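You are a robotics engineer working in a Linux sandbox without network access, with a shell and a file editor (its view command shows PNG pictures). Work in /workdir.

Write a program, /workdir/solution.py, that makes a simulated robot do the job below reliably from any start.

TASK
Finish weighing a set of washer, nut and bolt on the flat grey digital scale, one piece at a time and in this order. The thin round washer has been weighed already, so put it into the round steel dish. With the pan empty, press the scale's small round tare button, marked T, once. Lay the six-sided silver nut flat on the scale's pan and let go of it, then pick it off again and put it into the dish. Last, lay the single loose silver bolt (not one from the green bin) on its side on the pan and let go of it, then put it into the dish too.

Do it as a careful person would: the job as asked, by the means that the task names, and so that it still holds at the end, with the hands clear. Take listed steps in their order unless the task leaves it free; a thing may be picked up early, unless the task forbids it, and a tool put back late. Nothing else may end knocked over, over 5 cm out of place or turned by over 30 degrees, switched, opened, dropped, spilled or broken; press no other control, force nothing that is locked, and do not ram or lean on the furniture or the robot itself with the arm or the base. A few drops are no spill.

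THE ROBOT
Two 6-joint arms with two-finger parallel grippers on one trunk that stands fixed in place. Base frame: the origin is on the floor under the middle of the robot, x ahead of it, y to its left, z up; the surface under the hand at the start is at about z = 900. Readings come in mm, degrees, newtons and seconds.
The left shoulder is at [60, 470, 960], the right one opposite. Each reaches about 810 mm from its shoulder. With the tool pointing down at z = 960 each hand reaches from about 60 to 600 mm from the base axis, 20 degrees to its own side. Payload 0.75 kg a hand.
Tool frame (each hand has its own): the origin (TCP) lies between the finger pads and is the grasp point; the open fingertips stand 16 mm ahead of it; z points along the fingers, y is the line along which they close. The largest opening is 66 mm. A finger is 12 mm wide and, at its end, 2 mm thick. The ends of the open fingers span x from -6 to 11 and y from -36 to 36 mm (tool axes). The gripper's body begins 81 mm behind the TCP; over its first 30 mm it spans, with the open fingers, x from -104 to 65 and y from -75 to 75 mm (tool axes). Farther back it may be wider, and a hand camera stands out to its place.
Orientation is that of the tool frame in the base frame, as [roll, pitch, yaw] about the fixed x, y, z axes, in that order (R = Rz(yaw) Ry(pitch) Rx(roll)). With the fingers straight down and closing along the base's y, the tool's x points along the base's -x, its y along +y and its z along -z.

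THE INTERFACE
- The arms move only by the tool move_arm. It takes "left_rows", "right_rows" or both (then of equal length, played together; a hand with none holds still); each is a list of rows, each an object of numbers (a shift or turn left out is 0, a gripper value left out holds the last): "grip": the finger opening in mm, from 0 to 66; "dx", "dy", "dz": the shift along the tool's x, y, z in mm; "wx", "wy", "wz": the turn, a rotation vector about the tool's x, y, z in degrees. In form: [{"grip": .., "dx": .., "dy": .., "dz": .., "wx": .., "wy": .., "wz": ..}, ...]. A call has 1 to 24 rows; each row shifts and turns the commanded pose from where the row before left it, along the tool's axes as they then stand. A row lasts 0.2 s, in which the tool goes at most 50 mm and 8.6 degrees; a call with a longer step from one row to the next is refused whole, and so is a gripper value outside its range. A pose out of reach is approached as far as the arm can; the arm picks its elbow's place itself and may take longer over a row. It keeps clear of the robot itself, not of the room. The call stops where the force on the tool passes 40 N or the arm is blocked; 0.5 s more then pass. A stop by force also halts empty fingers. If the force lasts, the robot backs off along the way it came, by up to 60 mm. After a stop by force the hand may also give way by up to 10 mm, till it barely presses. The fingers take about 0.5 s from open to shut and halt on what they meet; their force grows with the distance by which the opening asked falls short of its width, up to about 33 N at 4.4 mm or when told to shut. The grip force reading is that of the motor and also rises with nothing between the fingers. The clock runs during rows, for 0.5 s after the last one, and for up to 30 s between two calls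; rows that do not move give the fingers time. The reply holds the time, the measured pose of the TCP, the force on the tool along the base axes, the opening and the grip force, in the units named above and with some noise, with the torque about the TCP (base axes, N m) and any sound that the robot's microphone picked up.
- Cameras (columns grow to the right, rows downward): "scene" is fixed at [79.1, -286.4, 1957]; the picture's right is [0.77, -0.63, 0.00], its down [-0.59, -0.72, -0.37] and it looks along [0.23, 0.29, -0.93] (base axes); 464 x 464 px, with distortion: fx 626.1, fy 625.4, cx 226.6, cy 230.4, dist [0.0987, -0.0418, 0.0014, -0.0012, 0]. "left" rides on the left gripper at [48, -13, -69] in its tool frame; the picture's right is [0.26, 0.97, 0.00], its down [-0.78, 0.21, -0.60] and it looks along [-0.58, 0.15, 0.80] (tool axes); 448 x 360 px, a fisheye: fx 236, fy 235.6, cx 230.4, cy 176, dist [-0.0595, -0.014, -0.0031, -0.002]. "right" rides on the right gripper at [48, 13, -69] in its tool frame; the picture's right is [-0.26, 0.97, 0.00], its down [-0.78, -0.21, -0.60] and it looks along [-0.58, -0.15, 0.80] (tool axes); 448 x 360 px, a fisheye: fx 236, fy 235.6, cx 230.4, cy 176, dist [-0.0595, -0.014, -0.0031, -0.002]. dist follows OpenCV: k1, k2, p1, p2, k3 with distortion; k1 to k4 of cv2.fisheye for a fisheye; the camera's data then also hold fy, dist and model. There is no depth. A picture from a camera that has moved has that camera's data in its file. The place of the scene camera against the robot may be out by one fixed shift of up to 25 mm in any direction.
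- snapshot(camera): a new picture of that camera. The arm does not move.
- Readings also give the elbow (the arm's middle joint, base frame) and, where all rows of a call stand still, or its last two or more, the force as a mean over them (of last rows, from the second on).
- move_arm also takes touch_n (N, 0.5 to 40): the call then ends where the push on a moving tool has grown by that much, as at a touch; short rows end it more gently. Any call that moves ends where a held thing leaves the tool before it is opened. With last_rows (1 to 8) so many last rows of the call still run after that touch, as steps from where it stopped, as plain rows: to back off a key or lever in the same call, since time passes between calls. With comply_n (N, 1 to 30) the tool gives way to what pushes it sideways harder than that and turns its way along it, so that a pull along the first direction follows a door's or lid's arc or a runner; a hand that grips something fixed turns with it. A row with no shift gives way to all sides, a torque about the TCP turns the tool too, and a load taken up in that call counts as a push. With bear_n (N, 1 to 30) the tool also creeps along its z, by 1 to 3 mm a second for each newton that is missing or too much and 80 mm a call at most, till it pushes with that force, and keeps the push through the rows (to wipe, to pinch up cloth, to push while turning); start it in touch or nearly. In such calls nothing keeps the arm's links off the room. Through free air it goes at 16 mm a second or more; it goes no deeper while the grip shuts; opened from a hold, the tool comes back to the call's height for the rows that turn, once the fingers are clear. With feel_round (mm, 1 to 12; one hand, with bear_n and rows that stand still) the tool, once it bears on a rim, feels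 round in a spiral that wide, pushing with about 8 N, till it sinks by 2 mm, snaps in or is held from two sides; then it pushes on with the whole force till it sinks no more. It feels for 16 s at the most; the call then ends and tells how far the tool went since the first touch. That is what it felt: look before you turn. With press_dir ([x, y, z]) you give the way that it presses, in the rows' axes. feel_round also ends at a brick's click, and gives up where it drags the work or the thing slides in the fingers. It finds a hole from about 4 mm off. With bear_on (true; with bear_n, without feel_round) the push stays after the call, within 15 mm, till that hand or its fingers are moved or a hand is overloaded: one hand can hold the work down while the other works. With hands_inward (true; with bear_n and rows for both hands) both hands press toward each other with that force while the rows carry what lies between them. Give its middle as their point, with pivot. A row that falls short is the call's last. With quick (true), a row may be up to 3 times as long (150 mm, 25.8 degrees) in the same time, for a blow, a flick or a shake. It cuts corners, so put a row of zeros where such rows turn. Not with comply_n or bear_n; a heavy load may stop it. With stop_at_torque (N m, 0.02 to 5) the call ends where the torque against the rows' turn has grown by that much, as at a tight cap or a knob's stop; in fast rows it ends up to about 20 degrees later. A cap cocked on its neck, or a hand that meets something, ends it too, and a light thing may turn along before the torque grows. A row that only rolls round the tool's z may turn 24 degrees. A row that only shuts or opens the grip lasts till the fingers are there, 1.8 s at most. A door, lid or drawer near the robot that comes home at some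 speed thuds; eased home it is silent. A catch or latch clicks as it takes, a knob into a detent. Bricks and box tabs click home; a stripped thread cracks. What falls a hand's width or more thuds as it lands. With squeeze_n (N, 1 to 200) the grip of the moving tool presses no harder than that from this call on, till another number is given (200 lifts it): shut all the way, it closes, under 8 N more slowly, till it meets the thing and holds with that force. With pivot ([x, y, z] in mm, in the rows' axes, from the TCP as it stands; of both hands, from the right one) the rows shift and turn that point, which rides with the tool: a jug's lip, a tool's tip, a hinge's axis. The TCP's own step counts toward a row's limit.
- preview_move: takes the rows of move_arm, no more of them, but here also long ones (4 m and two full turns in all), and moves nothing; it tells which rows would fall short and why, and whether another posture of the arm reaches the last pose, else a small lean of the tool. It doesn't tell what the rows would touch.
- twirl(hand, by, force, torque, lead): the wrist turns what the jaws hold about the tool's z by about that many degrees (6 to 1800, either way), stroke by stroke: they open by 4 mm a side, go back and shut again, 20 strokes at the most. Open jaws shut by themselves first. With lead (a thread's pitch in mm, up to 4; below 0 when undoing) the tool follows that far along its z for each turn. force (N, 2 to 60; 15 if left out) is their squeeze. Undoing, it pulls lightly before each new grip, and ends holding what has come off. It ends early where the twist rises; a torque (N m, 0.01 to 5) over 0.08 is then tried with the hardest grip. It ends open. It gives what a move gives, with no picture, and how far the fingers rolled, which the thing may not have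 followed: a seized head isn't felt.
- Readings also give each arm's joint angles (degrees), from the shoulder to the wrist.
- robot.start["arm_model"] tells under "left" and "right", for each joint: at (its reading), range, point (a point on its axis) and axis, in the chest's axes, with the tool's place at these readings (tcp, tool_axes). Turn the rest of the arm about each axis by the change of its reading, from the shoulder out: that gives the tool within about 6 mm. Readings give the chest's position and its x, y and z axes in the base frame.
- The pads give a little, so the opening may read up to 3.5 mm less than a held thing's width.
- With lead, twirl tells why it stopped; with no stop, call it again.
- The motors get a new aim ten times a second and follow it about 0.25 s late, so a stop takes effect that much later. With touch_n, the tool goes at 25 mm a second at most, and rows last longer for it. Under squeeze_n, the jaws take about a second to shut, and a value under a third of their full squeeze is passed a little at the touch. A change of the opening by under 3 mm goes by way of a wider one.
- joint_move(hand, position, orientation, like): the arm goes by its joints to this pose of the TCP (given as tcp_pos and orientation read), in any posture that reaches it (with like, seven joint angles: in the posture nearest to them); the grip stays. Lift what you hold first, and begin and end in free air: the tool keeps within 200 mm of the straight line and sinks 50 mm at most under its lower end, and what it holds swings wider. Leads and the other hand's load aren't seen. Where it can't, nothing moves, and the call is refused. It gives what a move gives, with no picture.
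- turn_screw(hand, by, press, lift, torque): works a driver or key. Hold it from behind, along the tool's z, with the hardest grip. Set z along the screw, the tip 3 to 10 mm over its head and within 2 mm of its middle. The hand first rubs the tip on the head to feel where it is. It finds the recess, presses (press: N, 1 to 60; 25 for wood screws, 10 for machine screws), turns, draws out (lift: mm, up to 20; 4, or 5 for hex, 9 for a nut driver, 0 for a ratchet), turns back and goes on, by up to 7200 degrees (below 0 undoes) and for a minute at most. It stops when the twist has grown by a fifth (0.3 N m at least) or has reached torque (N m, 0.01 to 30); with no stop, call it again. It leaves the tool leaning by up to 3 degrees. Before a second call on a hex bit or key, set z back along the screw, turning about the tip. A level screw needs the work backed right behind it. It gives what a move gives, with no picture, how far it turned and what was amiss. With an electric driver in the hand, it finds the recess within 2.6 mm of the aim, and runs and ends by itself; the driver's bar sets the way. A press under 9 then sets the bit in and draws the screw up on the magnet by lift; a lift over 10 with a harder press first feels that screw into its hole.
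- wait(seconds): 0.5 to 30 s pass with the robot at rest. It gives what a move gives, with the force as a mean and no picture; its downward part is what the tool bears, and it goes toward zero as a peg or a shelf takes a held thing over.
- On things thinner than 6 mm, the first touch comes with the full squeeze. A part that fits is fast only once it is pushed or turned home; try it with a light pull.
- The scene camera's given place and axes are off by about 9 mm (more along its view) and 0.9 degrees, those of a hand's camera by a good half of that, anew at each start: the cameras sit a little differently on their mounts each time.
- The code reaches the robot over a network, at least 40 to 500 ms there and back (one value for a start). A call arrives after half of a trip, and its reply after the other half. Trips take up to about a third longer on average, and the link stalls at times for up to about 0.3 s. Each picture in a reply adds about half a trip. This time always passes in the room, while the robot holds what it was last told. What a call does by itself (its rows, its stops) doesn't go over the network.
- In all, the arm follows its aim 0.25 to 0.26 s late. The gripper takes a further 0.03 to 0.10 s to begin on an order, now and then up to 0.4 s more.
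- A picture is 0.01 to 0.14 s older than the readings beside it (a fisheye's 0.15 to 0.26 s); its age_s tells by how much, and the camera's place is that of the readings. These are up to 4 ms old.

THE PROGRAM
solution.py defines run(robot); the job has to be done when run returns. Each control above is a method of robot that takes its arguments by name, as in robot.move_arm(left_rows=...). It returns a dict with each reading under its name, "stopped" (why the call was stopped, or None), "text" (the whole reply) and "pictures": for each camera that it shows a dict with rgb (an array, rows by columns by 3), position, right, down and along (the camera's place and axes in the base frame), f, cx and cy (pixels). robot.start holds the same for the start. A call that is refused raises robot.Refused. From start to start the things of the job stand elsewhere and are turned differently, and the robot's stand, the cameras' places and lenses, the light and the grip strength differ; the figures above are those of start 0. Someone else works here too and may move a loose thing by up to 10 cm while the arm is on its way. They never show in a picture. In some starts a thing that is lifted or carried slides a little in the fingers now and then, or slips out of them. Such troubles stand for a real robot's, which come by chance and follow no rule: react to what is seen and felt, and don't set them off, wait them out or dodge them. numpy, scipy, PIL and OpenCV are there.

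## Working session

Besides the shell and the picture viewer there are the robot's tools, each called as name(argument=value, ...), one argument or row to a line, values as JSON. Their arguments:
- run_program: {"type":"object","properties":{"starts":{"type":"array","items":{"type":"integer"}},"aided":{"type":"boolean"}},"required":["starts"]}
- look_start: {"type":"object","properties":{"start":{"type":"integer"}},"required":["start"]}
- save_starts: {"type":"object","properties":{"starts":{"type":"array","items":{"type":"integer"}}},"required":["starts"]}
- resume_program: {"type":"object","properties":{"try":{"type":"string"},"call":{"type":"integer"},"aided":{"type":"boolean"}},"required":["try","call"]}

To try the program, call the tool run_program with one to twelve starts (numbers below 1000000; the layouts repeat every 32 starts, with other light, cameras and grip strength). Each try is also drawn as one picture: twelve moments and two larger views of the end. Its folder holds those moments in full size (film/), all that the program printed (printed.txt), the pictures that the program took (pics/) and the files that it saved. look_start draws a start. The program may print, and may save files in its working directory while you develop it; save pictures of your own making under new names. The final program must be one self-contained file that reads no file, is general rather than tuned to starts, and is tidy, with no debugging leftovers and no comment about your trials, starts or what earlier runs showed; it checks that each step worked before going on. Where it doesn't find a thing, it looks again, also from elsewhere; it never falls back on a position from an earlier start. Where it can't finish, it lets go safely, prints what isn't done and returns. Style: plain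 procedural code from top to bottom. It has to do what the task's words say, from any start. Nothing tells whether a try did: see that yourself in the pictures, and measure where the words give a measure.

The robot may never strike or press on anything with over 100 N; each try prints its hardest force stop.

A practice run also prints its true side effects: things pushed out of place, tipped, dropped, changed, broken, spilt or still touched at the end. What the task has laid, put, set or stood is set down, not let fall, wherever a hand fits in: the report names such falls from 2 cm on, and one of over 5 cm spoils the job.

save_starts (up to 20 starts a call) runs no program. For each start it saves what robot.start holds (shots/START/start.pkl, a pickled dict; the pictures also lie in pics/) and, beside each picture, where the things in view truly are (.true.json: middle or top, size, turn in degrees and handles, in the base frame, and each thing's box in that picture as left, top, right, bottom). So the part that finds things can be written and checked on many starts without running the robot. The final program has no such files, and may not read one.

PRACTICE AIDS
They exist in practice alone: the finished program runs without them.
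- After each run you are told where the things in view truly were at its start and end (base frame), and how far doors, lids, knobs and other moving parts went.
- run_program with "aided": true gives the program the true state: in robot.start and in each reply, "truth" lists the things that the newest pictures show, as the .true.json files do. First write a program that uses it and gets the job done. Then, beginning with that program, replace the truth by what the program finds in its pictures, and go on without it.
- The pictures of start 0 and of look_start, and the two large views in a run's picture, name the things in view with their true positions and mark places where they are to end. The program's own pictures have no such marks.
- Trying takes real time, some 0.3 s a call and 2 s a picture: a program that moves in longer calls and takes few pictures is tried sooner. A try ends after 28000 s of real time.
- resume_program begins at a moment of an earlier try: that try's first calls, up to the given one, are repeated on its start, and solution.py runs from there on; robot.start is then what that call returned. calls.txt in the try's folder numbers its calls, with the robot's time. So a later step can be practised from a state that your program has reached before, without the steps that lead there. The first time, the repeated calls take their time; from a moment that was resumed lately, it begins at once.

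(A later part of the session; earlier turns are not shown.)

```bash
cd /workdir && cat src/20_cam.py src/35_clutter.py | cut -c1-125
```

```text
# ---------------------------------------------------------------- cameras

def camera_pose(picture):
    u, _, vt = np.linalg.svd(np.array([picture["right"], picture["down"], picture["along"]], float).T)
    return np.array(picture["position"], float), u @ vt


def pixels(lens, q):
    """Pixels of points given in the camera's axes."""
    k = lens["dist"]
    if lens["model"] == "fisheye":
        r = np.hypot(q[..., 0], q[..., 1]) + 1e-9
        angle = np.arctan2(r, q[..., 2])
        bent = np.where(angle < 1.3, angle * np.polyval([*k[3::-1], 1.0], angle ** 2), 9.0)
        x, y = q[..., 0] * bent / r, q[..., 1] * bent / r
    else:
        a, b = q[..., 0] / q[..., 2], q[..., 1] / q[..., 2]
        r2 = a * a + b * b
        gain = np.polyval([k[4], k[1], k[0], 1.0], np.minimum(r2, 0.8))
        x = a * gain + 2 * k[2] * a * b + k[3] * (r2 + 2 * a * a)
        y = b * gain + k[2] * (r2 + 2 * b * b) + 2 * k[3] * a * b
    return np.stack([lens["cx"] + lens["f"] * x, lens["cy"] + lens["fy"] * y], -1)


def project(view, points):
    return pixels(view["lens"], (points - view["place"]) @ view["axes"])


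def sample(image, uv, outside=0.0):
    return map_coordinates(image, [uv[..., 1], uv[..., 0]], order=1, cval=outside)


def blur(image, sigma):
    return cv2.GaussianBlur(image, (0, 0), sigma)


def slope(image):
    """The gradient as a complex number: along the columns + i along the rows."""
    return (cv2.Sobel(image, -1, 1, 0) + 1j * cv2.Sobel(image, -1, 0, 1)) / 8


def sharpness(view):
    """The strength of edges in a view, less that of soft shadows."""
    return np.maximum(np.abs(slope(view["light"])) - 0.9 * np.abs(slope(blur(view["light"], 2.5))), 0)


def brush(radius):
    return cv2.getStructuringElement(cv2.MORPH_ELLIPSE, (2 * int(radius) + 1,) * 2)


def make_view(picture, place, axes):
    """A picture with its camera. `tint` tells the greenish bench from grey things, also in shadow."""
    rgb = blur(picture["rgb"].astype(np.float32), 0.6) + 4
    grey = rgb.mean(2)
    seen = np.ones(grey.shape, np.float32)
    lens = {key: picture[key] for key in ("f", "fy", "cx", "cy", "dist", "model")}
    if lens["model"] == "fisheye":
        rows, columns = np.indices(grey.shape)
        seen[np.hypot(columns - lens["cx"], rows - lens["cy"]) > 0.93 * lens["f"]] = 0
    return dict(lens=lens, place=place, axes=axes, seen=seen, light=np.log(grey + 16),
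                tint=np.log(rgb[..., 1] / rgb[..., 0]),
                has_tint=((grey > 40) & (rgb[..., 1] < 256)).astype(np.float32))


def hand_camera(arm, q, error=None):
    """Where the hand camera really is when the motors read q."""
    p, R = true_pose(arm, q, error)
    return dict(place=p + R @ arm["mount"][0], axes=R @ arm["mount"][1])


def hand_view(cell, arm):
    """A new picture of the hand camera, with the fingers masked out."""
    picture = cell["robot"].snapshot(camera=arm["hand"])["pictures"][arm["hand"]]
    view = make_view(picture, **hand_camera(arm, arm["q"]))
    mask_fingers(arm, view)
    return view


def scene_view(cell):
    """A new picture of the scene camera, with the arms masked out."""
    picture = cell["robot"].snapshot(camera="scene")["pictures"]["scene"]
    view = make_view(picture, *cell["overhead"])
    for arm in cell["arms"]:
        p, R = true_pose(arm, arm["q"])
        chain = np.array([arm["shoulder"], arm["elbow"], p - arm["links"][2] * R[:, 2], p + R @ [-70, 0, -110], p])
        width = 90 * view["lens"]["f"] / np.linalg.norm(chain[2] - view["place"])
        cv2.polylines(view["seen"], [np.round(project(view, chain)).astype(np.int32)], False, 0.0, int(width))
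    return view


def mask_fingers(arm, view):
    """Mark the parts of a hand view that the fingers cover as unseen."""
    corners = np.array([[9, -0.8, 17], [-2.4, -0.8, 17], [9, 2.6, 17], [13.5, 12, -4], [-10, 1, -4], [13.5, 0, -4],
                        [26, 34, -30], [26, 2, -30], [-20, 3, -30], [30, 50, -55], [30, 2, -55], [-30, 5, -58]])
    for side in (1, -1):
        points = (corners + [0, arm["opening"] / 2, 0]) * [1, side, 1]
        for part in (points[:6], points[3:9], points[6:]):
            uv = pixels(view["lens"], (part - arm["mount"][0]) @ arm["mount"][1])
            cv2.fillConvexPoly(view["seen"], cv2.convexHull(np.round(uv).astype(np.int32)), 0.0)


def trace_edges(uv, normal, reach, step_image, usable=None):
    """Along each normal, find the strongest rise of the image within `reach` pixels."""
    steps = np.arange(-reach - 3, reach + 3.01, 0.5)
    along = np.c_[-normal[:, 1], normal[:, 0]]
    spots = (uv[:, None, None] + steps[:, None, None] * normal[:, None, None]
             + np.array([-1.2, 0.0, 1.2])[:, None] * along[:, None, None])
    kernel = np.arange(-6, 7) * np.exp(-np.arange(-6, 7) ** 2 / 10.0)
    rise = correlate1d(sample(step_image, spots).mean(2), kernel / kernel[7:].sum(), axis=1)
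    rise[:, :6] = rise[:, -6:] = -9
    if usable is not None:
        rise[maximum_filter1d((sample(usable, spots) < 0.99).any(2), 9, axis=1)] = -9
    best = np.clip(np.argmax(rise - 0.2 * (steps / reach) ** 2, 1), 1, len(steps) - 2)
    before, top, after = (rise[np.arange(len(uv)), best + k] for k in (-1, 0, 1))
    offset = steps[best] + 0.5 * np.clip(0.5 * (before - after) / (before - 2 * top + after - 1e-9), -1, 1)
    return uv + normal * offset[:, None], np.where(np.minimum(before, after) > -5, top, 0)


def edge_normals(view, points, tangents):
    """Pixels of edge points, and the unit normals to the right of their tangents."""
    uv = project(view, points)
    along = project(view, points + 0.3 * tangents) - uv
    along /= np.linalg.norm(along, axis=1)[:, None] + 1e-9
    return uv, np.c_[-along[:, 1], along[:, 0]]


def finger_outline(opening):
    """Points and tangents of the two fingertips' silhouettes, in tool axes."""
    edges = [([12.15, 10.42, -4], [8.09, 1.97, 16], np.linspace(0, 0.88, 10)),
             ([8.09, 0.12, 16], [-1.48, -0.07, 15.7], np.linspace(0.25, 0.75, 6)),
             ([-1.48, -0.07, 15.7], [-8.68, 1.93, -4], np.linspace(0.15, 1, 10))]
    points = np.vstack([a + np.outer(t, np.subtract(b, a)) for a, b, t in edges]) + [0, opening / 2, 0]
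    tangents = np.vstack([np.tile(np.subtract(b, a) / 20, (len(t), 1)) for a, b, t in edges])
    return np.vstack([points, points * [1, -1, 1]]), np.vstack([tangents, tangents * [-1, 1, -1]])


def calibrate_mount(arm, views):
    """Find where the camera sits on the hand from the open fingertips, dark on a light ground."""
    light = np.max([view["light"] for view in views], axis=0)
    points, tangents = finger_outline(66.0)
    mount = dict(lens=views[0]["lens"], place=arm["mount"][0], axes=arm["mount"][1])
    shifts = grid(np.arange(-18, 18.1, 0.75), np.arange(-18, 18.1, 0.75), np.arange(-21, 21.1, 1.5))
    normal = edge_normals(mount, points, tangents)[1]
    uv = project(mount, points - shifts[:, None])
    contrast = np.clip(sample(light, uv + 2 * normal) - sample(light, uv - 2 * normal), -0.2, 0.6).mean(1)
    guess = np.r_[shifts[contrast.argmax()], 0, 0, 0]

    def moved(x):
        return dict(mount, place=mount["place"] + x[:3], axes=spin(x[3:]) @ mount["axes"])

    grey = np.exp(light) / 60
    for reach in (4, 2):
        uv, normal = edge_normals(moved(guess), points, tangents)
        found, strength = trace_edges(uv, normal, reach, grey)
        fit = least_squares(lambda x: np.r_[((project(moved(x), points) - found) * normal).sum(1) * (strength > 0.25),
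                                            x / [40, 40, 40, 1, 1, 1]], guess, loss="soft_l1", f_scale=0.3)
        guess = fit.x
    if np.sum((strength > 0.25) & (np.abs(fit.fun[:-6]) < 0.7)) < 0.6 * len(points):
        return False
    arm["mount"] = moved(guess)["place"], moved(guess)["axes"]
    return True


# ---------------------------------------------------------------- matching on a level plane

def circle(radius, z=0.0, count=32):
    """Points and counter-clockwise tangents."""
    angles = np.arange(count) * 360.0 / count
    return radius * way(angles) + z * UP, way(angles + 90)


def rectangle(half, corner, spacing):
    """The same for a rectangle with rounded corners."""
    points, tangents = [], []
    for quarter in range(4):
        a, b = half if quarter % 2 == 0 else half[::-1]
        end = b - max(corner, 2.5)
        side = np.linspace(-end, end, int(2 * end / spacing) + 1)
        bend = np.linspace(0, 90, int(corner * 1.57 / spacing) + 2)[1:-1]
        places = np.vstack([np.c_[0 * side + a, side, 0 * side], [a - corner, b - corner, 0] + corner * way(bend)])
        points.append(places @ turn(2, 90 * quarter).T)
        tangents.append(way(np.r_[0 * side, bend] + 90 * (quarter + 1)))
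    return np.vstack(points), np.vstack(tangents)


def level_map(view, middle, half, step):
    """A grid of places round `middle` (x down the rows, y along the columns) and their pixels."""
    counts = np.ceil(np.broadcast_to(half, 2) / step)
    x, y = np.meshgrid(*[np.arange(-n, n + 1) * step for n in counts], indexing="ij")
    places = np.stack([x, y, 0 * x], -1) + middle
    return places, project(view, places)


def correlate(field, offsets, values, step):
    """For every cell, the mean over the offsets (x, y in mm) of field * conjugate(value)."""
    cells = offsets[:, 1::-1] / step
    half = int(np.abs(cells).max()) + 2
    kernel = np.zeros((2 * half + 1, 2 * half + 1), complex)
    low = np.floor(cells).astype(int)
    for corner in ((0, 0), (0, 1), (1, 0), (1, 1)):
        share = np.prod(1 - np.abs(low + corner - cells), axis=1)
        column, row = (half - low - corner).T
        np.add.at(kernel, (row, column), share * np.conj(values))
    return fftconvolve(field, kernel / len(offsets), mode="same").real


def peak(score):
    return np.unravel_index(np.argmax(score), score.shape)


# ---------------------------------------------------------------- the scale

def scale_outline(eye):
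    """Edges of the scale as seen from `eye`, in its own axes, with the greener or lighter side to the right.

    The third result marks the button's edge, which shows in light rather than in tint.
    """
    body, display = rectangle(SCALE_HALF, 21.5, 5), rectangle(DISPLAY_HALF, 0, 3)
    button = circle(BUTTON_RADIUS, count=16)
    near_side = (np.cross(body[1], UP) * (eye - body[0])).sum(1) > 0
    body[0][:, 2] = np.where(near_side, -4.4, -1.4)
    points = np.vstack([body[0], display[0] + DISPLAY_AT, button[0] + BUTTON_AT * [1, 1, 0.25]])
    return points, np.vstack([body[1], -display[1], button[1]]), np.arange(len(points)) >= len(points) - 16


def seek_scale(view, middle, half, yaws, step=4.0):
    """Best match of the scale's outline and display: its score and [x, y, yaw]."""
    places, uv = level_map(view, np.r_[middle[:2], SCALE_Z], np.add(half, 140), step)
    usable = (sample(view["seen"] * view["has_tint"], uv) > 0.99).astype(np.float32)
    tint = blur(sample(blur(view["tint"], 1.0), uv) * usable, 0.8) / (blur(usable, 0.8) + 1e-3)
    edge = slope(tint) * cv2.erode(usable, np.ones((3, 3)))
    field = edge / np.hypot(np.abs(edge), 0.012)
    points, tangents, button = scale_outline(np.zeros(3))
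    best = -1.0, None
    for yaw in yaws:
        R = turn(2, yaw)
        normal = np.cross(tangents[~button], UP) @ R.T
        score = correlate(field, points[~button] @ R.T, normal[:, 1] + 1j * normal[:, 0], step)
        if score.max() > best[0]:
            best = score.max(), np.r_[places[peak(score)][:2], yaw]
    return best


def fit_scale(view, scale, slack, reaches):
    """Fit the scale's edges by moving the camera and the scale.

    slack: how far the camera may shift and turn, and the scale may shift and turn.
    Returns the corrected view, the scale, and the edges that agree.
    """
    slack = np.repeat(slack, [3, 3, 2, 1])

    def moved(x):
        x = x * slack
        return dict(view, place=view["place"] + x[:3], axes=spin(x[3:6]) @ view["axes"]), scale + x[6:]

    def misfit(x):
        camera, stand = moved(x)
        return np.r_[((project(camera, on_scale(stand, points)) - found) * normal).sum(1) * clear, x]

    guess = np.zeros(9)
    for reach in reaches:
        camera, stand = moved(guess)
        R = turn(2, stand[2])
        points, tangents, button = scale_outline((camera["place"] - on_scale(stand, 0 * UP)) @ R)
        uv, normal = edge_normals(camera, on_scale(stand, points), tangents @ R.T)
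        found, strength = trace_edges(uv, normal, reach, view["tint"] / 0.07, view["seen"] * view["has_tint"])
        found[button], strength[button] = trace_edges(uv[button], normal[button], reach, view["light"] / 0.7,
                                                      view["seen"])
        clear = (strength > 0.3) & (strength < 2.0)
        fit = least_squares(misfit, guess, loss="cauchy", f_scale=max(reach / 5, 0.5))
        guess = fit.x
    camera, stand = moved(guess)
    good = clear & (np.abs(fit.fun[:-9]) < 1.0)
    return camera, stand, dict(lens=view["lens"], points=on_scale(stand, points[good]), uv=found[good],
                               normal=normal[good])


def learn_arm(arm, q, edges):
    """Add a sighting of the scale, and fit the joints' offsets and the arm's shift to all sightings."""
    arm["sightings"].append(dict(edges, q=q))

    def misfit(x):
        parts = []
        for age, s in enumerate(reversed(arm["sightings"])):
            view = dict(hand_camera(arm, s["q"], x * JOINT_ERROR), lens=s["lens"])
            parts.append(((project(view, s["points"]) - s["uv"]) * s["normal"]).sum(1) * (0.12 + 0.2 * 0.6 ** age))
        return np.concatenate(parts + [x])

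    arm["error"] = least_squares(misfit, arm["error"] / JOINT_ERROR).x * JOINT_ERROR


def first_sighting(cell, view):
    """Edges of the scale in the view of an arm whose errors are still unknown."""
    scale, guesses = cell["scale"], []
    for tilt in grid(np.arange(-7, 7.1, 3.5), np.arange(-7, 7.1, 3.5), [0]):
        tilted = dict(view, axes=spin(tilt) @ view["axes"])
        score, seen_at = seek_scale(tilted, scale, 70, scale[2] + np.arange(-12, 12.1, 3))
        R = turn(2, scale[2] - seen_at[2])
        place = R @ (view["place"] - on_scale(seen_at, 0 * UP)) + on_scale(scale, 0 * UP)
        guesses.append((score, dict(view, place=place, axes=R @ tilted["axes"])))
    guesses.sort(key=lambda guess: -guess[0])
    fits = [fit_scale(guess, scale, [15, 4, 0, 0], (12, 8, 4, 2))[2] for _, guess in guesses[:3]]
    return max(fits, key=lambda edges: len(edges["uv"]))


def calibrate_joints(cell, arm, shots):
    """Fit an arm's errors to its views of the scale, starting from each in turn. Tells whether enough agree.

    Where glare leaves few edges in each view, more views make up for it.
    """
    enough = 240
    for first, q in shots:
        learn_arm(arm, q, first_sighting(cell, dict(first, **hand_camera(arm, q))))
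        for slack, reaches in (([8, 2, 0, 0], (12, 8, 4, 2)), ([3, 1, 0, 0], (4, 2))):
            arm["sightings"] = arm["sightings"][-1:]
            for view, q in shots:
                edges = fit_scale(dict(view, **hand_camera(arm, q)), cell["scale"], slack, reaches)[2]
                if len(edges["uv"]) >= enough / len(shots):
                    learn_arm(arm, q, edges)
        counts = [len(sighting["uv"]) for sighting in arm["sightings"][1:]]
        if len(counts) >= 3 and sum(counts) >= enough:
            return True
        arm["sightings"], arm["error"] = [], np.zeros(9)
    return False


def look(cell, arm):
    """A hand view. Where it shows the scale as expected, it also refines the arm's calibration;
    where it clearly shows the scale in another place, that place is taken over."""
    view = hand_view(cell, arm)
    camera, _, edges = fit_scale(view, cell["scale"], [3, 1, 0, 0], (6, 3, 2))
    view["scale edges"] = len(edges["uv"]) * (np.linalg.norm(camera["place"] - view["place"]) < 6)
    if view["scale edges"] >= 70:
        learn_arm(arm, arm["q"], edges)
        view.update(hand_camera(arm, arm["q"]))
    elif beyond_scale(cell["scale"], stance_now(arm)) < 0:
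        guess = seek_scale(view, cell["scale"], 20, cell["scale"][2] + np.arange(-45, 46, 3))[1]
        _, scale, edges = fit_scale(view, guess, [1, 0.3, 10, 5], (8, 4, 2))
        if len(edges["uv"]) >= max(60, 2 * view["scale edges"]):
            cell["scale"], view["scale edges"] = scale, len(edges["uv"])
    return view


# ---------------------------------------------------------------- the rest of the bench

def bench_level(cell, view, layer):
    """What a layer of the scene view reads on the bench round the scale."""
    return np.median(sample(view[layer], project(view, on_scale(cell["scale"], rectangle(SCALE_HALF + 25, 30, 10)[0]))))


def bench_front(cell, view):
    """The x of the bench's front edge, where the scene view takes on the bench's tint or its glare."""
    alike = np.where(view["has_tint"], blur(view["tint"], 1.0) > bench_level(cell, view, "tint") - 0.04,
                     view["light"] > 5.0)
    places, uv = level_map(view, np.r_[cell["scale"][0] - 220, cell["scale"][1], BENCH_Z], (110, 360), 3.0)
    votes = sample((0.25 - alike) * view["seen"], uv).sum(1)
    return places[np.cumsum(votes).argmax(), 0, 0]


def map_equipment(cell, view):
    """Note where the scene view shows other equipment: broad patches of sharp edges and what hangs on them."""
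    size = np.linalg.norm(on_scale(cell["scale"], 0 * UP) - view["place"]) / view["lens"]["f"]
    sharp = ((sharpness(view) > 0.02) * view["seen"]).astype(np.uint8)
    for outline in (on_scale(cell["scale"], rectangle(SCALE_HALF + 18, 30, 10)[0]),
                    cell["dish"] + circle(RIM_RADIUS + 25)[0]):
        cv2.fillConvexPoly(sharp, cv2.convexHull(np.round(project(view, outline)).astype(np.int32)), 0)
    _, labels, stats, _ = cv2.connectedComponentsWithStats(sharp)
    sharp[stats[labels, cv2.CC_STAT_AREA] < 12] = 0
    joined = cv2.morphologyEx(sharp, cv2.MORPH_CLOSE, brush(26 / size))
    broad = cv2.morphologyEx(joined, cv2.MORPH_OPEN, brush(30 / size))
    labels = cv2.connectedComponents(joined)[1]
    free = ~np.isin(labels, labels[broad > 0]) | (sharp == 0)
    cell["equipment"] = dict(view, depth=cv2.distanceTransform(broad, cv2.DIST_L2, 3) * size,
                             room=cv2.distanceTransform(free.astype(np.uint8), cv2.DIST_L2, 3))


def depth_in_equipment(cell, places):
    """How far places lie within the other equipment, which stands beside the scale and all behind it."""
    view, ahead = cell["equipment"], places[:, 0] - cell["scale"][0]
    depth = np.maximum(sample(view["depth"], project(view, places + 10 * UP)), ahead - SCALE_HALF[0] + 14)
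    return depth * (ahead > -SCALE_HALF[0] / 2) * (beyond_scale(cell["scale"], places) > 0)


def equipment_cost(cell, spots, radii):
    """Cost of balls that, seen from above, overlap other equipment or the unseen beyond the picture.

    Heights are unknown, so the cost is mild; it counts from the scale's near edge on, as the work is in front.
    """
    view, spots = cell["equipment"], np.minimum(spots, [np.inf, np.inf, BENCH_Z + 110])
    uv, corner = project(view, spots), np.array(view["room"].shape[::-1]) - 1
    size = (spots - view["place"]) @ view["axes"][:, 2] / view["lens"]["f"]
    to_equipment = sample(view["room"], np.clip(uv, 0, corner)) * size - radii
    to_border = np.minimum(uv, corner - uv).min(-1) * size - radii
    cost = 3.0 * np.clip(1 - to_equipment / 20, 0, 2) ** 2 + 0.7 * np.clip(-to_border / 20, 0, 2) ** 2
    return (cost * np.clip((spots[..., 0] - cell["scale"][0]) / SCALE_HALF[0] + 0.8, 0, 1)).sum(-1)
```

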